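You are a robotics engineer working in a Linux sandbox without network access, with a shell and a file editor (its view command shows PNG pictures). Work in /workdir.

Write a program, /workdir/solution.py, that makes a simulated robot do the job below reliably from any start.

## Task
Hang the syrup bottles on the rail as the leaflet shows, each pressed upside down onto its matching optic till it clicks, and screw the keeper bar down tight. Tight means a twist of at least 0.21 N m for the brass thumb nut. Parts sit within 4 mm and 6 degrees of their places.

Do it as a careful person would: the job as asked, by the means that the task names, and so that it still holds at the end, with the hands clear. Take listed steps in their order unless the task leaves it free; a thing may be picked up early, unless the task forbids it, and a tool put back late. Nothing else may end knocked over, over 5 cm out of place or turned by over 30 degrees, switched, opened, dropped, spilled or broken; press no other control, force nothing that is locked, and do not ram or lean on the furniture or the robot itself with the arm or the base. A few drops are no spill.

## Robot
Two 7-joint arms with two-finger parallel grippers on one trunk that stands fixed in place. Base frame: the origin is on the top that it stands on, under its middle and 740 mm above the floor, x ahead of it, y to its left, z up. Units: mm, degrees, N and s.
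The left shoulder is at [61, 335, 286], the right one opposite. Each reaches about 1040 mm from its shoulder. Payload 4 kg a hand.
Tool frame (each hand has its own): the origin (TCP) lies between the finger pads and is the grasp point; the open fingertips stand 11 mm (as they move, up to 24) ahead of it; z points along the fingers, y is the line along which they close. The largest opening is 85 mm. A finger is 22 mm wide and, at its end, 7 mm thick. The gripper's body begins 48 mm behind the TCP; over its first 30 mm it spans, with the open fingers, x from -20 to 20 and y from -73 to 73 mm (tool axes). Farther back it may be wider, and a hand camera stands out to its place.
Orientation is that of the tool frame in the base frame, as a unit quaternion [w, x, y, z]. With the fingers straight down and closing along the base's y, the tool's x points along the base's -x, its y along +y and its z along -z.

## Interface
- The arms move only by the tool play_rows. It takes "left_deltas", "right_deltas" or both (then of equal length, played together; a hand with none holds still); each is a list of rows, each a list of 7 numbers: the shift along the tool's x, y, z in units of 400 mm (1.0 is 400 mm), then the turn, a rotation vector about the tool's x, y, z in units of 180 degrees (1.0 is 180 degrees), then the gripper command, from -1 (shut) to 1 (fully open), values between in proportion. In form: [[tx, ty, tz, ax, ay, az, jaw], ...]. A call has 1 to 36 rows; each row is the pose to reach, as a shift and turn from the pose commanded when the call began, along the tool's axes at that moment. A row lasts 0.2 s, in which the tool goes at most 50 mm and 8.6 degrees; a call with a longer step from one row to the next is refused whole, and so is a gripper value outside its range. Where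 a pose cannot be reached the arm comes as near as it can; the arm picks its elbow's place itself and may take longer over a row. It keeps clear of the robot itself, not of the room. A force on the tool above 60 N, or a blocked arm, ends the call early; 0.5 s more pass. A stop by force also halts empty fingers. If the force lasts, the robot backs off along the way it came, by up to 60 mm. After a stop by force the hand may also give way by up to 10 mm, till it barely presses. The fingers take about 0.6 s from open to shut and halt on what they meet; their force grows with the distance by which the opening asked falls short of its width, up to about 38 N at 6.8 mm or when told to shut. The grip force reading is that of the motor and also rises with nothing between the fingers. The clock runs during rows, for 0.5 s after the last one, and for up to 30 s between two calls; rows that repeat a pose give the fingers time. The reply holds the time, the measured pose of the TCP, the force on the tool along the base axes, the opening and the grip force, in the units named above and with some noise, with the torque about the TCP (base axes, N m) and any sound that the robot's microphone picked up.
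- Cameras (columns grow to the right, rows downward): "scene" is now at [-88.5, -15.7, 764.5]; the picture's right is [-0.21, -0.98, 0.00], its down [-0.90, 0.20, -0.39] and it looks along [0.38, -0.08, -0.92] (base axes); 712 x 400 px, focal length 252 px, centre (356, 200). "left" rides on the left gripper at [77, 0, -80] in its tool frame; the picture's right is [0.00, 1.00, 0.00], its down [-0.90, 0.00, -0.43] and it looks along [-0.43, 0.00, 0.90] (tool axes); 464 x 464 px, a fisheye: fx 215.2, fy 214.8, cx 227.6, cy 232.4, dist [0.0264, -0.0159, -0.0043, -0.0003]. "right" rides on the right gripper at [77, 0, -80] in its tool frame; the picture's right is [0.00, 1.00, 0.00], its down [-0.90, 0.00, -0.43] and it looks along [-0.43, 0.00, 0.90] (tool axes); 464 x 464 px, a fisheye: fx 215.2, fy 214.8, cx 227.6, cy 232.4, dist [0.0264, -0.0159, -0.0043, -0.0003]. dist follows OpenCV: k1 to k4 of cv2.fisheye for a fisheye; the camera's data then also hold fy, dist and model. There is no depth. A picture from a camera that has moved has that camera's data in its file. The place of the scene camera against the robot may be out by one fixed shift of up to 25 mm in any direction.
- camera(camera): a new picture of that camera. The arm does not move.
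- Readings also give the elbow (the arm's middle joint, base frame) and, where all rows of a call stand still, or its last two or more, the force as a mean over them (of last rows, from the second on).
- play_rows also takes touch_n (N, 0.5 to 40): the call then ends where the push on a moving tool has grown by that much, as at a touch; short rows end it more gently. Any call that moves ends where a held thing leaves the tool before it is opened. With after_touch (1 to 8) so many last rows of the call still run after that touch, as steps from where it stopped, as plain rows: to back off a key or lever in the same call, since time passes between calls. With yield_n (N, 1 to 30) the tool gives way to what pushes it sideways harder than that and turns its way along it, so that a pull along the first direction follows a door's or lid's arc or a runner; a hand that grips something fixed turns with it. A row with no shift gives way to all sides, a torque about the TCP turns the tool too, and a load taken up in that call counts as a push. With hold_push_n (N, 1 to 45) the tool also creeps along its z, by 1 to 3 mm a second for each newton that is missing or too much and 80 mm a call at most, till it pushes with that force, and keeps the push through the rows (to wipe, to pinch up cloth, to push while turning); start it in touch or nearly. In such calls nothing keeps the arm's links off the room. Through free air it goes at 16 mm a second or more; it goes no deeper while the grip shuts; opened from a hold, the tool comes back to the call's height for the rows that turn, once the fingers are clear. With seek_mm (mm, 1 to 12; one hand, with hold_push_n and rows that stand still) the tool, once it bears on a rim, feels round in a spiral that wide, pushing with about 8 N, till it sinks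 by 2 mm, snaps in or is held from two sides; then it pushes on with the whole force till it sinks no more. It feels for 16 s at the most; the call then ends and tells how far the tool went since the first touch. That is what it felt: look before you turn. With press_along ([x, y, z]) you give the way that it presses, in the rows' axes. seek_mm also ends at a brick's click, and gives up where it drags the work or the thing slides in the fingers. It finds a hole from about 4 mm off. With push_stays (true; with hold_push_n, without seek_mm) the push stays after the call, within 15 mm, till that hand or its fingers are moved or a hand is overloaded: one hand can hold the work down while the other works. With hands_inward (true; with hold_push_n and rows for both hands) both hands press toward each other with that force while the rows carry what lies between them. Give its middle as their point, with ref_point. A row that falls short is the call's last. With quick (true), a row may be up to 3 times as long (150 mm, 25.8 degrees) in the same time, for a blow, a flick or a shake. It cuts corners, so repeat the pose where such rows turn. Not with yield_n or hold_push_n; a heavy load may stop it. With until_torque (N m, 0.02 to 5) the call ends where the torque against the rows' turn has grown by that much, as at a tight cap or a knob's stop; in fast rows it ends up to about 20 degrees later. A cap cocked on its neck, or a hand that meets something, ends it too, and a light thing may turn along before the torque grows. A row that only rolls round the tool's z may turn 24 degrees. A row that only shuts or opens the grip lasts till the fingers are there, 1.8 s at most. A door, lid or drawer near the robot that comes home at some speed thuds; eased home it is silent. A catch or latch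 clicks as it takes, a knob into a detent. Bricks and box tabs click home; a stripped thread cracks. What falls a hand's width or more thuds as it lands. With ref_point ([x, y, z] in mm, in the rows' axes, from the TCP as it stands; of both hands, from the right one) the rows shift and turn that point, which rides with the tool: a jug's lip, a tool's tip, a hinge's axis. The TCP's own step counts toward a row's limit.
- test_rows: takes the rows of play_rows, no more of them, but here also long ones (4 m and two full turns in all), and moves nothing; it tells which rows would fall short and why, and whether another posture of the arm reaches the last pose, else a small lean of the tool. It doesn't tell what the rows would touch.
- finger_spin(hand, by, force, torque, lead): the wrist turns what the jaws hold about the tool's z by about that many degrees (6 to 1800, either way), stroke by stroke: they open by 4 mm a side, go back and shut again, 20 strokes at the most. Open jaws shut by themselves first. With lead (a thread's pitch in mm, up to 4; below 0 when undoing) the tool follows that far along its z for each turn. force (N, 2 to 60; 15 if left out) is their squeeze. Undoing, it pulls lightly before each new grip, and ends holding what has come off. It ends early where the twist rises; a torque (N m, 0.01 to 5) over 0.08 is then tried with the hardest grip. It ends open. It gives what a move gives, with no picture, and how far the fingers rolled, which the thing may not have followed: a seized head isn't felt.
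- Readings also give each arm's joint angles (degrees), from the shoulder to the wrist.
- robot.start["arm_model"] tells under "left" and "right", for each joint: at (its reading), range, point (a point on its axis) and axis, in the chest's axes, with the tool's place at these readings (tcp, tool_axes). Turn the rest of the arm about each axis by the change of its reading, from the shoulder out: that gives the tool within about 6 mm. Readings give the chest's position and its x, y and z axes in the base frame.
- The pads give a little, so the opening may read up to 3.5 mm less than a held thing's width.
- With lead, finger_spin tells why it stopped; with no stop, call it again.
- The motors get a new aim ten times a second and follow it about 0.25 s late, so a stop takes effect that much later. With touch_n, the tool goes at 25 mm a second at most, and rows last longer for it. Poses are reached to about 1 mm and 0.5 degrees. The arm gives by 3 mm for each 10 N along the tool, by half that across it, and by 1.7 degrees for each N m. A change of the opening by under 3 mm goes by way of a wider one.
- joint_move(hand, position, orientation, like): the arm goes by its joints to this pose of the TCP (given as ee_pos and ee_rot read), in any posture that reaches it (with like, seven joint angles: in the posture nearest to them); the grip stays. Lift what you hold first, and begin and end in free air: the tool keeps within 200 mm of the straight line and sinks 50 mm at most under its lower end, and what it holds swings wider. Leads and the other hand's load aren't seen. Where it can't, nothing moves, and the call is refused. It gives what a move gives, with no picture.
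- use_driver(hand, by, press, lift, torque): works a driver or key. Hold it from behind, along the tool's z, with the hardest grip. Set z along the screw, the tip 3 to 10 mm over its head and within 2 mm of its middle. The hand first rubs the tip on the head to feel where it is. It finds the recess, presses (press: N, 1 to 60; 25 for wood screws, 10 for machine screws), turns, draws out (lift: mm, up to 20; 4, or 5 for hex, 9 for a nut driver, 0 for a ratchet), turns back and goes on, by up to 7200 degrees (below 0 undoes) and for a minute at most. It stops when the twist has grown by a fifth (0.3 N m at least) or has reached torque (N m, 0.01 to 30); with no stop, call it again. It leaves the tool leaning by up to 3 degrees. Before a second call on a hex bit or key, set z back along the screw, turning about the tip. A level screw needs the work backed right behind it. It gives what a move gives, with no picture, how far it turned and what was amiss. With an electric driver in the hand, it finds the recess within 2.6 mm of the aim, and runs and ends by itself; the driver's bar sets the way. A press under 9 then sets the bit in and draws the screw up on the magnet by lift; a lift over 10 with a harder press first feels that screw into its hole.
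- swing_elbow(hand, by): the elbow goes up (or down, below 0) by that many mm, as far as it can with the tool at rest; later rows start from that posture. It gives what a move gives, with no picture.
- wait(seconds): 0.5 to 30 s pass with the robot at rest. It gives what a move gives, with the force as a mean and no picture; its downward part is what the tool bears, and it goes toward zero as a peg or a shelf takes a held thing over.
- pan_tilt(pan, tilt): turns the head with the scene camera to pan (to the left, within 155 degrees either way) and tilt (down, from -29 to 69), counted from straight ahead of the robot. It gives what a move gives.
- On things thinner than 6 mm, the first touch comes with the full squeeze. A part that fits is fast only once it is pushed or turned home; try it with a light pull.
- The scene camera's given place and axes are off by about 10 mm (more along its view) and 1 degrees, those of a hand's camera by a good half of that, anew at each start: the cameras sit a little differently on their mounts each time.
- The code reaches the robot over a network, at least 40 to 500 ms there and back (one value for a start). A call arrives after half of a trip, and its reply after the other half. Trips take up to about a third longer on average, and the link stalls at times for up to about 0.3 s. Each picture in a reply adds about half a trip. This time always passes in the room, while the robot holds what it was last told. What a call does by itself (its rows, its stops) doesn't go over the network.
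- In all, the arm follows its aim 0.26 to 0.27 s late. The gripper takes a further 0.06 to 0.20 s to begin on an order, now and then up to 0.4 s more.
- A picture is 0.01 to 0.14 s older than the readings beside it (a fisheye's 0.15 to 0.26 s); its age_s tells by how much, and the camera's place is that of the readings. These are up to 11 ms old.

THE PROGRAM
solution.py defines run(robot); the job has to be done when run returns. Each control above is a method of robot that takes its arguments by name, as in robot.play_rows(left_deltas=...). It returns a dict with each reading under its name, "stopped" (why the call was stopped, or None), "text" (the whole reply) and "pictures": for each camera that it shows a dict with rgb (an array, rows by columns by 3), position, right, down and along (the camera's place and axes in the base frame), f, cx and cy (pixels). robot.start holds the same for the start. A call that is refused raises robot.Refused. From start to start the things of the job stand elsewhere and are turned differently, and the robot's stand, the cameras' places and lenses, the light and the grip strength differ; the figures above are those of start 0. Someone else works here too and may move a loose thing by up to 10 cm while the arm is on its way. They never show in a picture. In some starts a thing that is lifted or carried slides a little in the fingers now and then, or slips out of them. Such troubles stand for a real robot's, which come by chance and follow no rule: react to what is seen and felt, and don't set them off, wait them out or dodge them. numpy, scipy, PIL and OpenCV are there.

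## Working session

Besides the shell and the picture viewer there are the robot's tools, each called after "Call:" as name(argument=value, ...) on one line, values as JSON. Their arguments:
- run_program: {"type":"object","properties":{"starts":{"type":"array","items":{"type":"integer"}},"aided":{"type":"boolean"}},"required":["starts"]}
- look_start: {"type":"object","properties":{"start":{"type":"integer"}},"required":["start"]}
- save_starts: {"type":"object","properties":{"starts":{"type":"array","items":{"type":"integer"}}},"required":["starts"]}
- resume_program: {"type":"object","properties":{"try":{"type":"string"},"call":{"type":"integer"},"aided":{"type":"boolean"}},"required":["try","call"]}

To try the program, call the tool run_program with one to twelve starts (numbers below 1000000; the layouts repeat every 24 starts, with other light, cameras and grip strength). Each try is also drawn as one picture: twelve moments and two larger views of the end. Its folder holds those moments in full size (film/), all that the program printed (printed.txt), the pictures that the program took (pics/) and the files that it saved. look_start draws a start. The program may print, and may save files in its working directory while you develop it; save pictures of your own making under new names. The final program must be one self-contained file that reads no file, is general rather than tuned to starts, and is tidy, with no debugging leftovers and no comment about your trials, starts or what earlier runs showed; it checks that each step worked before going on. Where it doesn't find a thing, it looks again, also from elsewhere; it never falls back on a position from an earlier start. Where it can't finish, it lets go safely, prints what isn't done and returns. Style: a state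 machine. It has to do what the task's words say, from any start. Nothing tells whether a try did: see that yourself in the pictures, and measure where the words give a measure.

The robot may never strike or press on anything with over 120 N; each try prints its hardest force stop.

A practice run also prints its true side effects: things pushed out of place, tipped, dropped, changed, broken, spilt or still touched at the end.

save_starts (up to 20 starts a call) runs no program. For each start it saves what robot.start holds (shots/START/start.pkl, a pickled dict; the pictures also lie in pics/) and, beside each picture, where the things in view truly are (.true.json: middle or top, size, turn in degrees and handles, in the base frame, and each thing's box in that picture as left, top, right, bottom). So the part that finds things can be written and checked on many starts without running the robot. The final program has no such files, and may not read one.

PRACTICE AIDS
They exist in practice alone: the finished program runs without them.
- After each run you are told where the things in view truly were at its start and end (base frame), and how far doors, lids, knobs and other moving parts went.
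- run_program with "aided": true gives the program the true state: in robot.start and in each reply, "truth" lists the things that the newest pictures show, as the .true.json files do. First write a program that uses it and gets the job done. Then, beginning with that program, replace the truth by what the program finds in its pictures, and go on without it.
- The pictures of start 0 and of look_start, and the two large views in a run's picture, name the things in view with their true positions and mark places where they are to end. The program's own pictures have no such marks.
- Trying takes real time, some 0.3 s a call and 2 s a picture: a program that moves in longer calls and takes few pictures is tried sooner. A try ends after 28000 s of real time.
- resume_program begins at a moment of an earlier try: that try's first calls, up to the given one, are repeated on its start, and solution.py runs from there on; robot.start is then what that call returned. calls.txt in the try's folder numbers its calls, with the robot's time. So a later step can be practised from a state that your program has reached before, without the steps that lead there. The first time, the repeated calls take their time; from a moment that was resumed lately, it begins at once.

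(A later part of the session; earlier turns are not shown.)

```bash
cd /workdir; ls; ls src dev runs; wc -l src/*.py; cat mk.sh; cat src/a0_head.py src/a_math.py src/b_shape.py
```

```text
core.py
dev
mk.sh
pics
runs
shots
solution.py
src
start0
tru.py
v
dev:
b1.pkl
b1.py
b2.py
b2_1.0.pkl
b2_2.0.pkl
b3.py
bundle.py
e1.py
e2.py
e3.py
e4.py
e5.py
k1.py
lib0.py
p1.py
s1.py
shapes.py
stands.pkl
vis.py

runs:
001_start1
004_start9
005_start22
006_start22
007_start22
008_start3

src:
a0_head.py
a_math.py
b_shape.py
c_view.py
d_parts.py
e_arm.py
f_plan.py
g_grasp.py
    8 src/a0_head.py
   71 src/a_math.py
  106 src/b_shape.py
  109 src/c_view.py
  136 src/d_parts.py
  104 src/e_arm.py
  144 src/f_plan.py
   47 src/g_grasp.py
  725 total
cat src/a0_head.py; for f in src/a_*.py src/[b-y]_*.py; do cat $f; echo; echo; done
import functools
import itertools

import cv2
import numpy as np
from scipy import ndimage
from scipy.spatial.transform import Rotation

EX, EY, EZ = np.eye(3)
HANDS = ("left", "right")


def unit(v):
    v = np.asarray(v, float)
    return v / (np.linalg.norm(v, axis=-1, keepdims=True) + 1e-12)


def norm(v):
    return np.linalg.norm(v, axis=-1)


def wrap(angle, period=360.0):
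    return (angle + period / 2) % period - period / 2


def turn(axis, degrees):
    """Rotation matrices about one unit axis, for one angle or an array of them."""
    k = np.array([[0, -axis[2], axis[1]], [axis[2], 0, -axis[0]], [-axis[1], axis[0], 0]])
    a = np.radians(np.asarray(degrees, float))[..., None, None]
    return np.eye(3) + np.sin(a) * k + (1 - np.cos(a)) * (k @ k)


def pose(position=(0, 0, 0), rotation=np.eye(3)):
    position, rotation = np.asarray(position, float), np.asarray(rotation, float)
    out = np.zeros(np.broadcast_shapes(position.shape[:-1], rotation.shape[:-2]) + (4, 4))
    out[..., :3, :3], out[..., :3, 3], out[..., 3, 3] = rotation, position, 1
    return out


def upright(x, y, z=0.0, yaw=0.0):
    return pose((x, y, z), turn(EZ, yaw))


def inverse(t):
    r = np.swapaxes(t[..., :3, :3], -1, -2)
    return pose(-(r @ t[..., :3, 3:])[..., 0], r)


def apply(t, points):
    return np.asarray(points, float) @ np.swapaxes(t[..., :3, :3], -1, -2) + (
        t[..., None, :3, 3] if t.ndim > 2 else t[:3, 3])


def shifted(t, by):
    out = np.array(t)
    out[..., :3, 3] += by
    return out


def twist(v):
    """The pose that shifts by v[:3] (mm) and turns by the rotation vector v[3:] (degrees)."""
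    return pose(v[:3], Rotation.from_rotvec(v[3:], degrees=True).as_matrix())


def untwist(t):
    return np.r_[t[:3, 3], Rotation.from_matrix(t[:3, :3]).as_rotvec(degrees=True)]


def between(a, b, share):
    """The pose that lies this share of the straight way from a to b."""
    return a @ twist(untwist(inverse(a) @ b) * share)


def yaw_of(t):
    return float(np.degrees(np.arctan2(t[1, 0], t[0, 0])))


def angle_between(a, b):
    return np.degrees(np.arccos(np.clip(np.sum(unit(a) * unit(b), axis=-1), -1, 1)))
class Shape:
    """Boxes and turned solids, with the edges that a camera can see on them."""

    def __init__(self, spacing=2.0):
        self.spacing = spacing
        self.boxes, self.cones, self.outlines = [], [], []
        self.points, self.tangents = np.zeros((0, 3)), np.zeros((0, 3))

    def _count(self, length):
        return max(2, int(length / self.spacing))

    def _add(self, points, tangents):
        self.points = np.vstack([self.points, points])
        self.tangents = np.vstack([self.tangents, np.broadcast_to(tangents, points.shape)])

    def line(self, a, b):
        a, b = np.array(a, float), np.array(b, float)
        n = self._count(norm(b - a))
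        self._add(a + (b - a) * ((np.arange(n) + 1) / (n + 1))[:, None], unit(b - a))

    def loop(self, *corners):
        for a, b in zip(corners, corners[1:] + corners[:1]):
            self.line(a, b)

    def ring(self, radius, z, at=(0, 0), arc=(-180, 180)):
        n = max(8, self._count(radius * np.radians(arc[1] - arc[0])))
        a = np.radians(arc[0] + (arc[1] - arc[0]) * (np.arange(n) + 0.5) / n)
        c, s = np.cos(a), np.sin(a)
        self._add(np.column_stack([at[0] + radius * c, at[1] + radius * s, np.full(n, z)]),
                  np.column_stack([-s, c, 0 * c]))

    def box(self, x, y, z, edges="xyz"):
        lo, hi = np.array([sorted(x), sorted(y), sorted(z)], float).T
        self.boxes.append((lo, hi))
        for axis in ("xyz".index(e) for e in edges):
            for corner in itertools.product(*[(lo[i],) if i == axis else (lo[i], hi[i]) for i in range(3)]):
                self.line(corner, corner + np.eye(3)[axis] * (hi - lo))

    def lathe(self, profile, at=(0, 0), outline=True):
        """A solid turned about an upright axis; profile lists (radius, height) upward."""
        for (r0, z0), (r1, z1) in zip(profile, profile[1:]):
            self.cones.append((*at, r0, z0, r1, z1))
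            if outline:
                n = self._count(np.hypot(r1 - r0, z1 - z0))
                for s in (np.arange(n) + 1) / (n + 1):
                    self.outlines.append((*at, r0 + (r1 - r0) * s, z0 + (z1 - z0) * s, (r1 - r0) / (z1 - z0)))

    def edges(self, eye):
        """Edge points, their tangents and which of them count, seen from eye (own frame)."""
        if not self.outlines:
            return self.points, self.tangents, np.ones(len(self.points), bool)
        x, y, r, z, slope = np.tile(np.array(self.outlines), (2, 1)).T
        cosine = (r + slope * (eye[2] - z)) / (np.hypot(eye[0] - x, eye[1] - y) + 1e-9)
        side = np.repeat([1, -1], len(self.outlines))
        a = np.arctan2(eye[1] - y, eye[0] - x) + side * np.arccos(np.clip(cosine, -1, 1))
        c, s = np.cos(a), np.sin(a)
        return (np.vstack([self.points, np.column_stack([x + r * c, y + r * s, z])]),
                np.vstack([self.tangents, unit(np.column_stack([slope * c, slope * s, 1 + 0 * c]))]),
                np.r_[np.ones(len(self.points), bool), np.abs(cosine) < 0.9])

    def hides(self, points, eye, grow=-0.3):
        """Whether the solids, grown by so much, stand between each point and the eye."""
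        ray = (eye - points)[:, None]
        ray = np.where(np.abs(ray) < 1e-6, 1e-6, ray)
        start = points[:, None]
        hidden = np.zeros(len(points), bool)
        if self.boxes:
            lo, hi = np.array(self.boxes).transpose(1, 0, 2)
            a, b = (lo - grow - start) / ray, (hi + grow - start) / ray
            hidden |= (np.maximum(np.minimum(a, b).max(2), 0) < np.minimum(np.maximum(a, b).min(2), 1)).any(1)
        if self.cones:
            x, y, r0, z0, r1, z1 = np.array(self.cones).T
            a, b = (z0 - grow - start[..., 2]) / ray[..., 2], (z1 + grow - start[..., 2]) / ray[..., 2]
            near, far = np.maximum(np.minimum(a, b), 0), np.minimum(np.maximum(a, b), 1)
            slope = (r1 - r0) / (z1 - z0)
            px, py, pr = start[..., 0] - x, start[..., 1] - y, r0 + grow + slope * (start[..., 2] - z0)
            dx, dy, dr = ray[..., 0], ray[..., 1], slope * ray[..., 2]
            qa, qb, qc = dx ** 2 + dy ** 2 - dr ** 2, px * dx + py * dy - pr * dr, px ** 2 + py ** 2 - pr ** 2
            best = np.clip(-qb / np.where(np.abs(qa) < 1e-9, 1e-9, qa), near, far)
            least = np.min([qa * t * t + 2 * qb * t + qc for t in (near, far, best)], axis=0)
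            hidden |= ((least < 0) & (near < far)).any(1)
        return hidden

    def distance(self, points):
        """Distance of each point from the solids; below zero inside them."""
        gaps = []
        if self.boxes:
            lo, hi = np.array(self.boxes).transpose(1, 0, 2)
            d = np.maximum(lo - points[:, None], points[:, None] - hi)
            gaps.append(norm(np.maximum(d, 0)) + np.minimum(d.max(2), 0))
        if self.cones:
            x, y, r0, z0, r1, z1 = np.array(self.cones).T
            z = points[:, 2:]
            radius = r0 + (r1 - r0) * np.clip((z - z0) / (z1 - z0), 0, 1)
            out, up = np.hypot(points[:, :1] - x, points[:, 1:2] - y) - radius, np.maximum(z0 - z, z - z1)
            gaps.append(np.hypot(np.maximum(out, 0), np.maximum(up, 0)) + np.minimum(np.maximum(out, up), 0))
        return np.hstack(gaps).min(1)

    def corners(self):
        """Points whose hull holds the shape."""
        out = [c for lo, hi in self.boxes for c in itertools.product(*zip(lo, hi))]
        for x, y, r0, z0, r1, z1 in self.cones:
            out += [(x + r * np.cos(a), y + r * np.sin(a), z) for r, z in ((r0, z0), (r1, z1))
                    for a in np.arange(8) * np.pi / 4]
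        return np.array(out)
```

```bash
cd /workdir; cat src/c_view.py src/d_parts.py
```

```text
MOUNT = pose((77.0, 0.0, -80.0), np.array([[0, -0.9024, -0.4308], [1, 0, 0], [0, -0.4308, 0.9024]]))


class Thing:
    """A shape at a pose: in the base frame, or in the tool frame while a hand holds it."""

    def __init__(self, kind, shape, at, colour=None):
        self.kind, self.shape, self.at, self.colour = kind, shape, at, colour
        self.hand = None


class View:
    """One picture of a hand's camera. mounts holds, by hand, how that camera sits off its given place."""

    def __init__(self, picture, hand, mounts):
        self.hand, self.mounts = hand, mounts
        axes = np.column_stack([picture[k] for k in ("right", "down", "along")])
        self.given = pose(picture["position"], Rotation.from_matrix(axes).as_matrix())
        self.tool = self.given @ inverse(MOUNT)
        self.focal = np.array([picture["f"], picture["fy"]], float)
        self.centre = np.array([picture["cx"], picture["cy"]], float)
        self.dist = np.array(picture["dist"], float)
        self.rgb = np.asarray(picture["rgb"], np.float32)
        self.screens = []
        self._slopes = {}

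    @property
    def camera(self):
        return self.given @ self.mounts[self.hand]

    def lens(self, p):
        r = np.hypot(p[..., 0], p[..., 1]) + 1e-9
        t = np.minimum(np.arctan2(r, p[..., 2]), 1.4)
        bent = t * np.polyval([*self.dist[::-1], 1.0], t * t)
        return self.centre + self.focal * p[..., :2] * (bent / r)[..., None]

    def project(self, points):
        return self.lens(apply(inverse(self.camera), points))

    def inside(self, pixels, border=8):
        size = np.array(self.rgb.shape[1::-1])
        return (norm(pixels - self.centre) < 240 - border) & ((pixels > border) & (pixels < size - border)).all(-1)

    def place_of(self, thing):
        return self.tool @ thing.at if thing.hand == self.hand else thing.at

    def hidden(self, points, things, own=None):
        eye, out = self.camera[:3, 3], np.zeros(len(points), bool)
        for thing in [*things, *self.screens]:
            if thing.hand in (None, self.hand):
                back = inverse(self.place_of(thing))
                out |= thing.shape.hides(apply(back, points), apply(back, eye), -0.3 if thing is own else 0.8)
        return out

    def edges(self, thing, others):
        """The thing's edge points in sight (own frame), their pixels and the edges' normals there."""
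        at = self.place_of(thing)
        points, tangents, counts = thing.shape.edges(apply(inverse(at), self.camera[:3, 3]))
        pixels = self.project(apply(at, points))
        step = self.project(apply(at, points + 0.2 * tangents)) - pixels
        scale = self.focal[0] / norm(apply(at, points) - self.camera[:3, 3])
        seen = counts & self.inside(pixels) & (norm(step) > 0.05 * scale)
        seen[seen] = ~self.hidden(apply(at, points[seen]), [thing] + [t for t in others if t is not thing], thing)
        return np.flatnonzero(seen), points[seen], pixels[seen], unit(step[seen][:, ::-1] * [1, -1])

    def contrast(self, pixels, normals, blur=0.7):
        """How fast the colour changes across an edge with these normals at these pixels."""
        if blur not in self._slopes:
            soft = cv2.GaussianBlur(128 * (self.rgb / 128) ** 1.5 / 1.5, (0, 0), blur)
            level = (cv2.GaussianBlur(self.rgb.mean(2), (0, 0), 6)[..., None] + 10) / 128
            self._slopes[blur] = [cv2.Scharr(soft, -1, *d) / 32 / level for d in ((1, 0), (0, 1))]
        gx, gy = (sample(g, pixels, cv2.INTER_CUBIC) for g in self._slopes[blur])
        return norm(gx * normals[..., :1] + gy * normals[..., 1:])

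    def match(self, pixels, normals, reach):
        """For each edge point, the distance along its normal to the picture's edge, and a weight."""
        steps = np.arange(-reach - 1, reach + 1.01, 0.5)
        at = pixels[:, None] + steps[:, None] * normals[:, None]
        along = normals[:, None, ::-1] * [1, -1]
        c = sum(self.contrast(at + s * along, normals[:, None]) for s in (-0.8, 0.8)) / 2
        mid = c[:, 1:-1]
        peak = (mid >= c[:, :-2]) & (mid > c[:, 2:])
        merit = peak * mid / (mid + 8) * np.exp(-0.5 * (steps[1:-1] / (0.7 * reach)) ** 2)
        i, k = np.arange(len(c)), merit.argmax(1) + 1
        low, top, high = c[i, k - 1], c[i, k], c[i, k + 1]
        offset = steps[k] + 0.25 * (low - high) / np.minimum(low - 2 * top + high, -1e-6)
        weight = (merit.max(1) > 0) * np.clip((top - 1.5) / 6, 0, 1)
        return np.where(weight > 0, offset, 0), weight


def sample(image, pixels, how=cv2.INTER_LINEAR):
    flat = np.asarray(pixels, np.float32).reshape(-1, 2)
    rows = np.resize(flat, ((len(flat) + 1023) // 1024 + 1, 1024, 2))
    out = cv2.remap(image, rows, None, how)
    return out.reshape(-1, *image.shape[2:])[:len(flat)].reshape(*pixels.shape[:-1], *image.shape[2:])


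def edge_terms(view, thing, others, reach):
    """Edge misses in pixels, their weights, and how a twist of the thing or the camera changes them."""
    index, points, pixels, normals = view.edges(thing, others)
    if len(points) < 3:
        return None
    miss, weight = view.match(pixels, normals, reach)
    to_camera = inverse(view.camera) @ view.place_of(thing)
    p = apply(to_camera, points)
    slope = np.column_stack([np.sum((view.lens(p + 0.01 * e) - pixels) * normals, 1) / 0.01 for e in np.eye(3)])
    own = slope @ to_camera[:3, :3]
    return (index, miss, weight, np.hstack([own, np.radians(np.cross(points, own))]),
            -np.hstack([slope, np.radians(np.cross(p, slope))]))
# Every part's frame has x toward the stand's front, y along the rail and z up, as the part stands on the table.
PITCH = 88.0
RAIL_X, RAIL_TOP = -29.0, 80.4
POST_X, POST_Y, POST_TOP, STUD_TOP = 21.0, 155.0, 205.0, 275.0
SLOT_X, SLOT_TOP, POCKET_X, BRACKET_TOP = -7.3, 34.3, 8.2, 42.0
TONGUE_X, TONGUE_END, HOOK_UNDERSIDE, COLLAR_TOP, CORK_TOP = -34.4, 43.8, 67.6, 80.4, 103.0
BOTTLE_HEIGHT, SLEEVE_HEIGHT, BAR_THICKNESS, NUT_HEIGHT = 150.0, 45.0, 8.0, 18.0


def rectangle(shape, x, y, z):
    """A flat rectangle's edges; one of x, y and z is a number, the other two are ranges."""
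    spans = [np.atleast_1d(v) for v in (x, y, z)]
    a, b, c, d = (tuple(p) for p in itertools.product(*spans))
    shape.loop(a, b, d, c)


def make_stand():
    s = Shape(4.0)
    s.box((-58.3, 58.3), (-184.7, 184.7), (0, 8.3), edges="")
    rectangle(s, (-58.3, 58.3), (-184.7, 184.7), 8.3)
    s.box((RAIL_X - 4.4, RAIL_X + 4.4), (-140, 140), (40.7, RAIL_TOP))
    for at in ((POST_X, POST_Y), (POST_X, -POST_Y)):
        s.lathe([(10, 8), (10, POST_TOP)], at)
        s.spacing = 2.0
        s.lathe([(4, POST_TOP), (4, STUD_TOP)], at)
        s.ring(10, POST_TOP, at)
        s.ring(4, STUD_TOP, at)
        s.spacing = 4.0
    s.spacing = 2.0
    for y in (-PITCH, 0, PITCH):
        rectangle(s, (39, 55.2), (y - 30.6, y + 30.6), 8.3)
        rectangle(s, RAIL_X + 4.4, (y - 17, y + 17), (45.3, 75.2))
        for side in (-20.7, 20.7):
            s.lathe([(4, RAIL_TOP), (1.7, 88.5)], (RAIL_X, y + side))
    return s


def make_bracket():
    s, width = Shape(2.0), (-16.8, 16.8)
    back, front, slot = -18.7, 17.6, (SLOT_X - 5.45, SLOT_X + 5.45)
    for x, low in (((back, slot[0]), 0), ((slot[1], front), 0), ((back, front), SLOT_TOP)):
        s.box(x, width, (low, BRACKET_TOP), edges="")
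    side = [(back, 0), (back, BRACKET_TOP), (front, BRACKET_TOP), (front, 0),
            (slot[1], 0), (slot[1], SLOT_TOP), (slot[0], SLOT_TOP), (slot[0], 0)]
    for y in width:
        s.loop(*[(x, y, z) for x, z in side])
    for x, z in side:
        s.line((x, width[0], z), (x, width[1], z))
    rectangle(s, (POCKET_X - 4.5, POCKET_X + 4.5), (-10.5, 10.5), BRACKET_TOP)
    return s


def make_optic():
    s, width = Shape(2.0), (-9.9, 9.9)
    s.lathe([(22, 0), (22, 12)], outline=False)
    s.lathe([(9.2, 22.8), (20.7, 33.5), (20.7, 47)])
    s.lathe([(19.5, 47), (19.5, 66.3)], outline=False)
    s.lathe([(20.7, 66.3), (20.7, COLLAR_TOP)])
    s.lathe([(8.5, COLLAR_TOP), (8.5, 99), (7.3, CORK_TOP)])
    for radius, z in ((20.7, 47), (20.7, 66.3), (20.7, COLLAR_TOP), (8.5, COLLAR_TOP), (7.3, CORK_TOP)):
        s.ring(radius, z)
    back, inner, top = TONGUE_X - 3.9, TONGUE_X + 3.9, 76.7
    s.box((back, -15), width, (HOOK_UNDERSIDE, top), edges="")
    s.box((back, inner), width, (TONGUE_END, top), edges="")
    side = [(-18, top), (back, top), (back, TONGUE_END), (inner, TONGUE_END), (inner, HOOK_UNDERSIDE),
            (-18, HOOK_UNDERSIDE)]
    for y in width:
        for (x0, z0), (x1, z1) in zip(side, side[1:]):
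            s.line((x0, y, z0), (x1, y, z1))
    for x, z in side[1:4]:
        s.line((x, width[0], z), (x, width[1], z))
    return s


def make_bottle():
    s = Shape(3.0)
    s.lathe([(24.4, 2), (24.4, 96), (21.8, 107), (14.5, 121)])
    s.ring(24, 1.5)
    s.spacing = 2.0
    s.lathe([(13.1, 121), (13.1, BOTTLE_HEIGHT)])
    for radius, z in ((13.1, 122.5), (13.1, BOTTLE_HEIGHT), (10, BOTTLE_HEIGHT)):
        s.ring(radius, z)
    for z in (21.3, 80.5):
        s.ring(24.4, z, arc=(-43, 43))
    for a in np.radians([-43, 43]):
        s.line(*[(24.4 * np.cos(a), 24.4 * np.sin(a), z) for z in (21.3, 80.5)])
    return s


def make_tube(radius, bore, height):
    s = Shape(1.5)
    s.lathe([(radius, 0), (radius, height)])
    for r, z in ((radius, 0), (radius, height), (bore, height)):
        s.ring(r, z)
    return s


def make_bar():
    s = Shape(4.0)
    s.box((-15, 15), (-172, 172), (0, BAR_THICKNESS))
    s.spacing = 1.5
    for y in (-POST_Y, POST_Y):
        s.ring(5, BAR_THICKNESS, (0, y))
    return s


def make_leaflet():
    """The board's own plane: x out of its face, y along its foot, z up its slope."""
    s = Shape(6.0)
    s.box((-3, 0), (-210, 210), (0, 297), edges="")
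    rectangle(s, 0, (-210, 210), (0, 297))
    return s


def make_solid(*boxes, lathes=()):
    s = Shape()
    for box in boxes:
        s.box(*box, edges="")
    for profile, at in lathes:
        s.lathe(profile, at, outline=False)
    return s


SHAPES = {"stand": make_stand(), "bracket": make_bracket(), "optic": make_optic(), "bottle": make_bottle(),
          "sleeve": make_tube(10.7, 4.8, SLEEVE_HEIGHT), "nut": make_tube(15.2, 4.0, NUT_HEIGHT),
          "bar": make_bar(), "leaflet": make_leaflet()}

# Balls (x, y, z, radius) that hold a carried part.
LOAD_BALLS = {
    "bracket": [(x, y, z, 13) for x in (-8, 8) for y in (-7, 7) for z in (10, 32)],
    "optic": [(0, 0, 16, 24), (0, 0, 42, 23), (0, 0, 68, 24), (0, 0, 94, 11), (-31, 0, 68, 13), (-34, 0, 52, 12)],
    "bottle": [(0, 0, z, 27) for z in (18, 45, 72, 98)] + [(0, 0, 137, 16)],
    "sleeve": [(0, 0, z, 13) for z in (9, 23, 36)],
    "nut": [(0, 0, 9, 17)],
    "bar": [(0, y, 4, 17) for y in range(-160, 161, 20)],
}
```

```bash
cd /workdir; cat src/e_arm.py src/f_plan.py src/g_grasp.py
```

```text
FULL_OPENING = 85.0


def fingertip(opening):
    """How far the fingertips stand ahead of the TCP at this opening."""
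    return float(np.sqrt(57.15 ** 2 - (opening / 2 - 5.5) ** 2) - 33.0)


def tool_balls(opening):
    """Balls (x, y, z, radius) that hold the hand, with a margin that grows away from the fingertips."""
    h, t = opening / 2, fingertip(opening)
    finger = [(x, h + 3.5, t - 4.5, 5) for x in (-7, 0, 7)]
    finger += [(x, h + 7.5, t - z, 9.5) for x in (-3.5, 3.5) for z in (16, 31)]
    finger += [(x, h + 15, t - 53, 16) for x in (-4, 4)]
    finger += [(0, h / 2 + 41, -60, 19), (0, 60, -82, 18), (0, 46, -102, 20), (0, h / 2 + 9, -62, 20)]
    body = [(0, 0, -98, 42), (0, 0, -130, 45), (0, 0, -165, 50), (0, 0, -205, 50), (0, 0, -250, 50),
            (78, 0, -90, 21), (87, 0, -112, 22), (52, 0, -112, 17), (-40, 0, -92, 27), (-40, 0, -122, 27),
            (52, 22, -180, 34), (52, -22, -180, 34)]
    return np.array(finger + [(x, -y, z, r) for x, y, z, r in finger] + body, float)


class Arm:
    """One arm's joints: where they put the tool and the links, and which readings reach a pose."""

    UPPER, FORE, HAND = 420.8, 314.4, 309.5
    LINK_RADII = np.array([58] * 2 + [56] * 5 + [58] * 2 + [54] * 3 + [50] * 3, float)

    def __init__(self, hand, start):
        model, chest = start["arm_model"][hand], np.array(start["chest position"])
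        self.at, self.limits = np.array(model["at"]), np.array(model["range"], float)
        self.points, self.axes = np.array(model["point"]) + chest, unit(model["axis"])
        self.tcp = np.array(model["tcp"]) + chest
        self.tool_axes = Rotation.from_matrix(np.array(model["tool_axes"]).T).as_matrix()
        self.side = 1 if hand == "left" else -1
        self.signs = np.array([-self.side, 1, self.side, 1, self.side, 1, self.side])
        self.shoulder = np.array([*self.points[0, :2], self.points[1, 2]])

    def forward(self, q):
        """Tool poses, and each joint's point and axis, for rows of joint angles."""
        q = np.atleast_2d(q)
        r, t = np.broadcast_to(np.eye(3), (len(q), 3, 3)), np.zeros((len(q), 3))
        points, axes = np.empty((2, len(q), 7, 3))
        for i in range(7):
            points[:, i], axes[:, i] = r @ self.points[i] + t, r @ self.axes[i]
            r = r @ turn(self.axes[i], q[:, i] - self.at[i])
            t = points[:, i] - r @ self.points[i]
        return pose(r @ self.tcp + t, r @ self.tool_axes), points, axes

    def links(self, q):
        """Tool poses and the centres of the link balls: shoulder, upper arm, elbow, forearm, wrist."""
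        tool, p, a = self.forward(q)
        shoulder, elbow, wrist = p[:, 1], p[:, 3], p[:, 5]
        centres = [shoulder + 14 * a[:, 1], shoulder - 14 * a[:, 1]]
        centres += [shoulder + (elbow - shoulder) * s / 6 for s in range(1, 6)]
        centres += [elbow + 14 * a[:, 3], elbow - 14 * a[:, 3]]
        centres += [elbow + (wrist - elbow) * s / 5 for s in range(1, 5)]
        centres += [wrist + 14 * a[:, 5], wrist - 14 * a[:, 5]]
        return tool, np.stack(centres, 1)

    def follow(self, goal, q, rounds=8):
        """The postures nearest to q that reach the goal poses, and which of them did."""
        q = np.array(np.atleast_2d(q), float)
        for left in range(rounds, -1, -1):
            tool, points, axes = self.forward(q)
            spin = Rotation.from_matrix(goal[..., :3, :3] @ tool[:, :3, :3].transpose(0, 2, 1)).as_rotvec()
            miss = np.hstack([(goal[..., :3, 3] - tool[:, :3, 3]) / 300, spin])
            worst = np.abs(miss).max(1)
            if not left or worst.max() < 3e-4:
                return q, worst < 2e-3
            j = np.concatenate([np.cross(axes, tool[:, None, :3, 3] - points) / 300, axes], 2)
            step = (j @ np.linalg.solve(j.transpose(0, 2, 1) @ j + 3e-4 * np.eye(6), miss[..., None]))[..., 0]
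            q += np.degrees(step * np.minimum(1, 0.4 / (np.abs(step).max(1, keepdims=True) + 1e-9)))

    def room(self, q):
        """Degrees to the nearest joint limit."""
        return np.minimum(q - self.limits[:, 0], self.limits[:, 1] - q).min(-1)

    def postures(self, goals, swings=np.arange(-100, 101, 20)):
        """Postures for each goal pose over the elbow's swing, with the index of the goal that each one reaches."""
        index = np.repeat(np.arange(len(goals)), len(swings))
        swing = np.radians(np.tile(swings, len(goals)))[:, None]
        wrist = (goals[:, :3, 3] - self.HAND * goals[:, :3, 2] - self.shoulder)[index]
        span, along = norm(wrist)[:, None], unit(wrist)
        cosine = np.clip((self.UPPER ** 2 + span ** 2 - self.FORE ** 2) / (2 * self.UPPER * span), -1, 0.999)
        up = unit(EZ - along * along[:, 2:])
        upper = cosine * along + np.sqrt(1 - cosine ** 2) * (np.cos(swing) * up + np.sin(swing) * np.cross(along, up))

        def aim(v):
            return np.degrees([np.arctan2(v[:, 1], v[:, 0]), np.arccos(np.clip(v[:, 2], -1, 1))])

        a1, a2 = aim(upper)
        frame = turn(EZ, a1) @ turn(EY, a2)
        a3, a4 = aim(np.einsum("nji,nj->ni", frame, unit(wrist - self.UPPER * upper)))
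        rest = (frame @ turn(EZ, a3) @ turn(EY, a4)).transpose(0, 2, 1) @ goals[index, :3, :3]
        a = np.column_stack([a1, a2, a3, a4, *aim(rest[:, :, 2]), np.degrees(np.arctan2(-rest[:, 2, 1], rest[:, 2, 0]))])
        a = np.vstack([a, a * [1, -1, 1, 1, 1, 1, 1] + [180, 0, 180, 0, 0, 0, 0]])
        a = np.vstack([a, a * [1, 1, 1, 1, 1, -1, 1] + [0, 0, 0, 0, 180, 0, 180]])
        q, index = wrap(a * self.signs), np.tile(index, 4)
        keep = (self.room(q) > 0) & (np.tile(span[:, 0], 4) < self.UPPER + self.FORE)
        q, index = q[keep], index[keep]
        if not len(q):
            return q, index
        q, reached = self.follow(goals[index], q, rounds=5)
        return q[reached], index[reached]
def mast():
    """The robot's own fixed parts between the arms."""
    foot = make_solid(((-135, 64), (-33, 33), (0, 128)), ((-215, -45), (-90, 90), (690, 840)),
                      lathes=[([(53, 0), (53, 58)], (-8, 0))])
    pole = make_solid(((-38, 38), (-23, 23), (0, 660)))
    return [Thing("robot", foot, np.eye(4)), Thing("robot", pole, pose((0, 0, 100), turn(EY, -14.5)))]


class Space:
    """The free space for one arm, with its fingers and its load as they are or will be."""

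    def __init__(self, arm, obstacles, other_balls, wall, opening, load=None):
        self.arm, self.obstacles, self.other, self.wall = arm, obstacles, other_balls, wall
        self.hand_balls = tool_balls(opening)
        if load is not None:
            kind, in_hand = load
            balls = np.array(LOAD_BALLS[kind], float)
            self.hand_balls = np.vstack([self.hand_balls, np.column_stack([apply(in_hand, balls[:, :3]), balls[:, 3]])])

    def _gaps(self, centres, radii, cap):
        flat, r = centres.reshape(-1, 3), np.tile(radii, len(centres))
        gap = np.minimum(flat[:, 2], flat[:, 0] - self.wall) - r
        for thing in self.obstacles:
            hull = apply(thing.at, thing.shape.corners)
            reach = (r + cap)[:, None]
            near = np.flatnonzero(((flat > hull.min(0) - reach) & (flat < hull.max(0) + reach)).all(1))
            if len(near):
                gap[near] = np.minimum(gap[near], thing.shape.distance(apply(inverse(thing.at), flat[near])) - r[near])
        squares = (flat ** 2).sum(1)[:, None] - 2 * flat @ self.other[:, :3].T + (self.other[:, :3] ** 2).sum(1)
        gap = np.minimum(gap, (np.sqrt(np.maximum(squares, 0)) - self.other[:, 3]).min(1) - r)
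        return np.minimum(gap.reshape(len(centres), -1).min(1), cap)

    def _column_gaps(self, centres, radii):
        offset = centres - self.arm.shoulder
        offset[..., 2] = np.maximum(offset[..., 2], 0)
        return (norm(offset) - radii - 48).min(1)

    def hand_gap(self, tools, cap=40.0):
        """The least gap of the hand and its load, for each tool pose."""
        centres, radii = apply(tools, self.hand_balls[:, :3]), self.hand_balls[:, 3]
        return np.minimum(self._gaps(centres, radii, cap), self._column_gaps(centres, radii))

    def gap(self, q, cap=40.0):
        """The least gap of the whole arm, for each posture."""
        tools, links = self.arm.links(q)
        radii = self.arm.LINK_RADII
        gap = np.minimum(self.hand_gap(tools, cap), self._gaps(links[:, 2:], radii[2:], cap))
        gap = np.minimum(gap, self._column_gaps(links[:, 10:], radii[10:] - 8))
        own = apply(inverse(tools), links[:, :8])
        apart = norm(own[:, :, None] - self.hand_balls[:, :3]) - self.hand_balls[:, 3] - (radii[:8, None] - 8)
        return np.minimum(gap, apart.min((1, 2)))

    def passable(self, a, b, need):
        """Whether the straight way in joint space keeps the gap; need holds it for both ends and between."""
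        n = int(np.sum(np.abs(b - a) * [10, 12, 8, 8, 4, 5, 2]) / 45) + 2
        share = np.linspace(0, 1, n)
        for part in (share[2::4], share):
            q = a + (b - a) * part[:, None]
            if len(q) and (self.gap(q) < need(q)).any():
                return False
        return True

    def route(self, start, goal, rng, margin=22.0, tries=500):
        """Joint waypoints from start to goal, or None."""
        ends = np.array([start, goal])
        at_ends = np.minimum(self.gap(ends) - 2, margin)

        def need(q):
            away = np.abs(q[:, None] - ends).max(2)
            return np.minimum((at_ends + 0.6 * np.maximum(away - 8, 0)).min(1), margin)

        if self.passable(start, goal, need):
            return [start, goal]
        low = np.maximum(ends.min(0) - 45, self.arm.limits[:, 0] + 6)
        high = np.minimum(ends.max(0) + 45, self.arm.limits[:, 1] - 6)
        trees = [([start], [-1]), ([goal], [-1])]

        def grow(tree, toward, stride):
            nodes, parents = tree
            i = int(norm((np.array(nodes) - toward) * [1, 1, 1, 1, 0.5, 0.6, 0.3]).argmin())
            step = toward - nodes[i]
            new = nodes[i] + step * min(1, stride / (np.abs(step).max() + 1e-9))
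            if not self.passable(nodes[i], new, need):
                return None
            nodes.append(new)
            parents.append(i)
            return new

        def branch(tree):
            nodes, parents = tree
            i = len(nodes) - 1
            while i >= 0:
                yield nodes[i]
                i = parents[i]

        for attempt in range(tries):
            new = grow(trees[attempt % 2], rng.uniform(low, high), rng.uniform(15, 60))
            if new is not None and grow(trees[1 - attempt % 2], new, 360) is not None:
                return self._shorten(list(branch(trees[0]))[::-1] + list(branch(trees[1]))[1:], need)
        return None

    def _shorten(self, path, need):
        for _ in range(2):
            path = [p for a, b in zip(path, path[1:]) for p in (a, (a + b) / 2)] + path[-1:]
            out, i = [path[0]], 0
            while i < len(path) - 1:
                i = next(j for j in range(len(path) - 1, i, -1) if j == i + 1 or self.passable(path[i], path[j], need))
                out.append(path[i])
            path = out[::-1]
        return path


def rate_strokes(arm, stations):
    """Rate straight strokes of the tool.

    stations is a list of (space, tool poses), one pose for each candidate. The first station is where the work
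    is done. Returns rows of (candidate, merit, posture at the second station), the best first.
    """
    count = len(stations[0][1])
    alive = np.arange(count)
    for space, tools in stations:
        if len(alive):
            alive = alive[space.hand_gap(tools[alive]) > 0]
    if not len(alive):
        return []
    first, index = arm.postures(stations[0][1][alive])
    index, merit = alive[index], np.full(len(first), 100.0)
    entry = first
    for number, (space, tools) in enumerate(stations):
        if not len(index):
            return []
        q, reached = arm.follow(tools[index], first, rounds=6)
        ease = np.min([arm.room(q) - 3, np.abs(q[:, 5]) - 10, q[:, 3] - 16], axis=0)
        keep = np.flatnonzero(reached & (ease > 0) & (np.abs(q - first).max(1) < 50))
        gap = space.gap(q[keep]) if len(keep) else np.zeros(0)
        keep, gap = keep[gap > 0], gap[gap > 0]
        entry = q if number == 1 else entry
        first, entry, index = first[keep], entry[keep], index[keep]
        merit = np.min([merit[keep], 2 * np.minimum(ease[keep], 15), 20 + np.minimum(gap, 10)], axis=0)
    if not len(index):
        return []
    elbow = arm.forward(first)[1][:, 3, 2]
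    merit = merit - np.maximum(0, 560 - elbow) / 15 - np.maximum(0, np.abs(first[:, 2]) - 100) / 10
    return [(index[i], merit[i], entry[i]) for i in np.argsort(-merit)]
class Handling:
    """How one kind of part is gripped and put in its place."""

    def __init__(self, width, spare, rise, grips):
        self.width, self.opening, self.rise = width, min(FULL_OPENING, width + spare), rise
        self.grips = np.array([g for g, _ in grips])
        self.costs = np.array([c for _, c in grips], float)


def grip(centre, heading, lean, ahead):
    """A tool pose in a part's frame.

    The camera's side faces heading; lean tips the wrist toward that side (below zero) or away from it;
    the point centre lies so far ahead of the TCP.
    """
    r = turn(EZ, heading) @ turn(EY, -lean) @ np.diag([1.0, -1, -1])
    return pose(np.array(centre, float) - ahead * r[:, 2], r)


LEANS = (-45, -35, -25, -15, 0, 15, 25, 35, 45)
HANDLING = {
    "bracket": Handling(36.3, 20, 55, [(grip((0, 0, 30), h, lean, 10), abs(lean) / 6)
                                       for h in (90, -90) for lean in LEANS]),
    "optic": Handling(41.4, 20, 38, [(grip((0, 0, 73), h + turned, lean, 6), abs(lean) / 6 + abs(turned) / 6 + extra)
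                                     for h, extra in ((180, 0), (0, 3)) for turned in (-30, -15, 0, 15, 30)
                                     for lean in LEANS]),
    "bottle": Handling(48.8, 26, 34, [(grip((0, 0, z), 180 + turned, lean, 3), (90 - lean) / 5 + abs(turned) / 8 + z / 10)
                                      for z in (72, 84) for turned in range(-40, 41, 10) for lean in (88, 82, 76, 70)]),
    "sleeve": Handling(21.4, 22, 82, [(grip((0, 0, 32), h, lean, 10), abs(lean) / 4)
                                      for h in range(0, 360, 30) for lean in (-30, -15, 0, 15, 30)]),
    "nut": Handling(30.4, 20, 14, [(grip((0, 0, 3), h, 0, fingertip(30.4)), 0) for h in range(0, 360, 15)]),
    "bar": Handling(30.0, 22, 38, [(grip((0, y, 0.5), h, lean, fingertip(30) + abs(lean) / 6), abs(y) / 10 + abs(lean) / 3)
                                   for y in (0, -44, 44) for h in (90, -90) for lean in (-15, 0, 15)]),
}


def seat(kind, y):
    """Where a part ends, in the stand's frame."""
    bracket_z = RAIL_TOP - SLOT_TOP
    optic_z = bracket_z + BRACKET_TOP - HOOK_UNDERSIDE
    bar_z = POST_TOP + SLEEVE_HEIGHT
    return {"bracket": upright(RAIL_X - SLOT_X, y, bracket_z),
            "optic": upright(POST_X, y, optic_z),
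            "bottle": pose((POST_X, y, optic_z + COLLAR_TOP + BOTTLE_HEIGHT), turn(EX, 180)),
            "sleeve": upright(POST_X, y, POST_TOP),
            "bar": upright(POST_X, 0, bar_z),
            "nut": upright(POST_X, y, bar_z + BAR_THICKNESS)}[kind]
```

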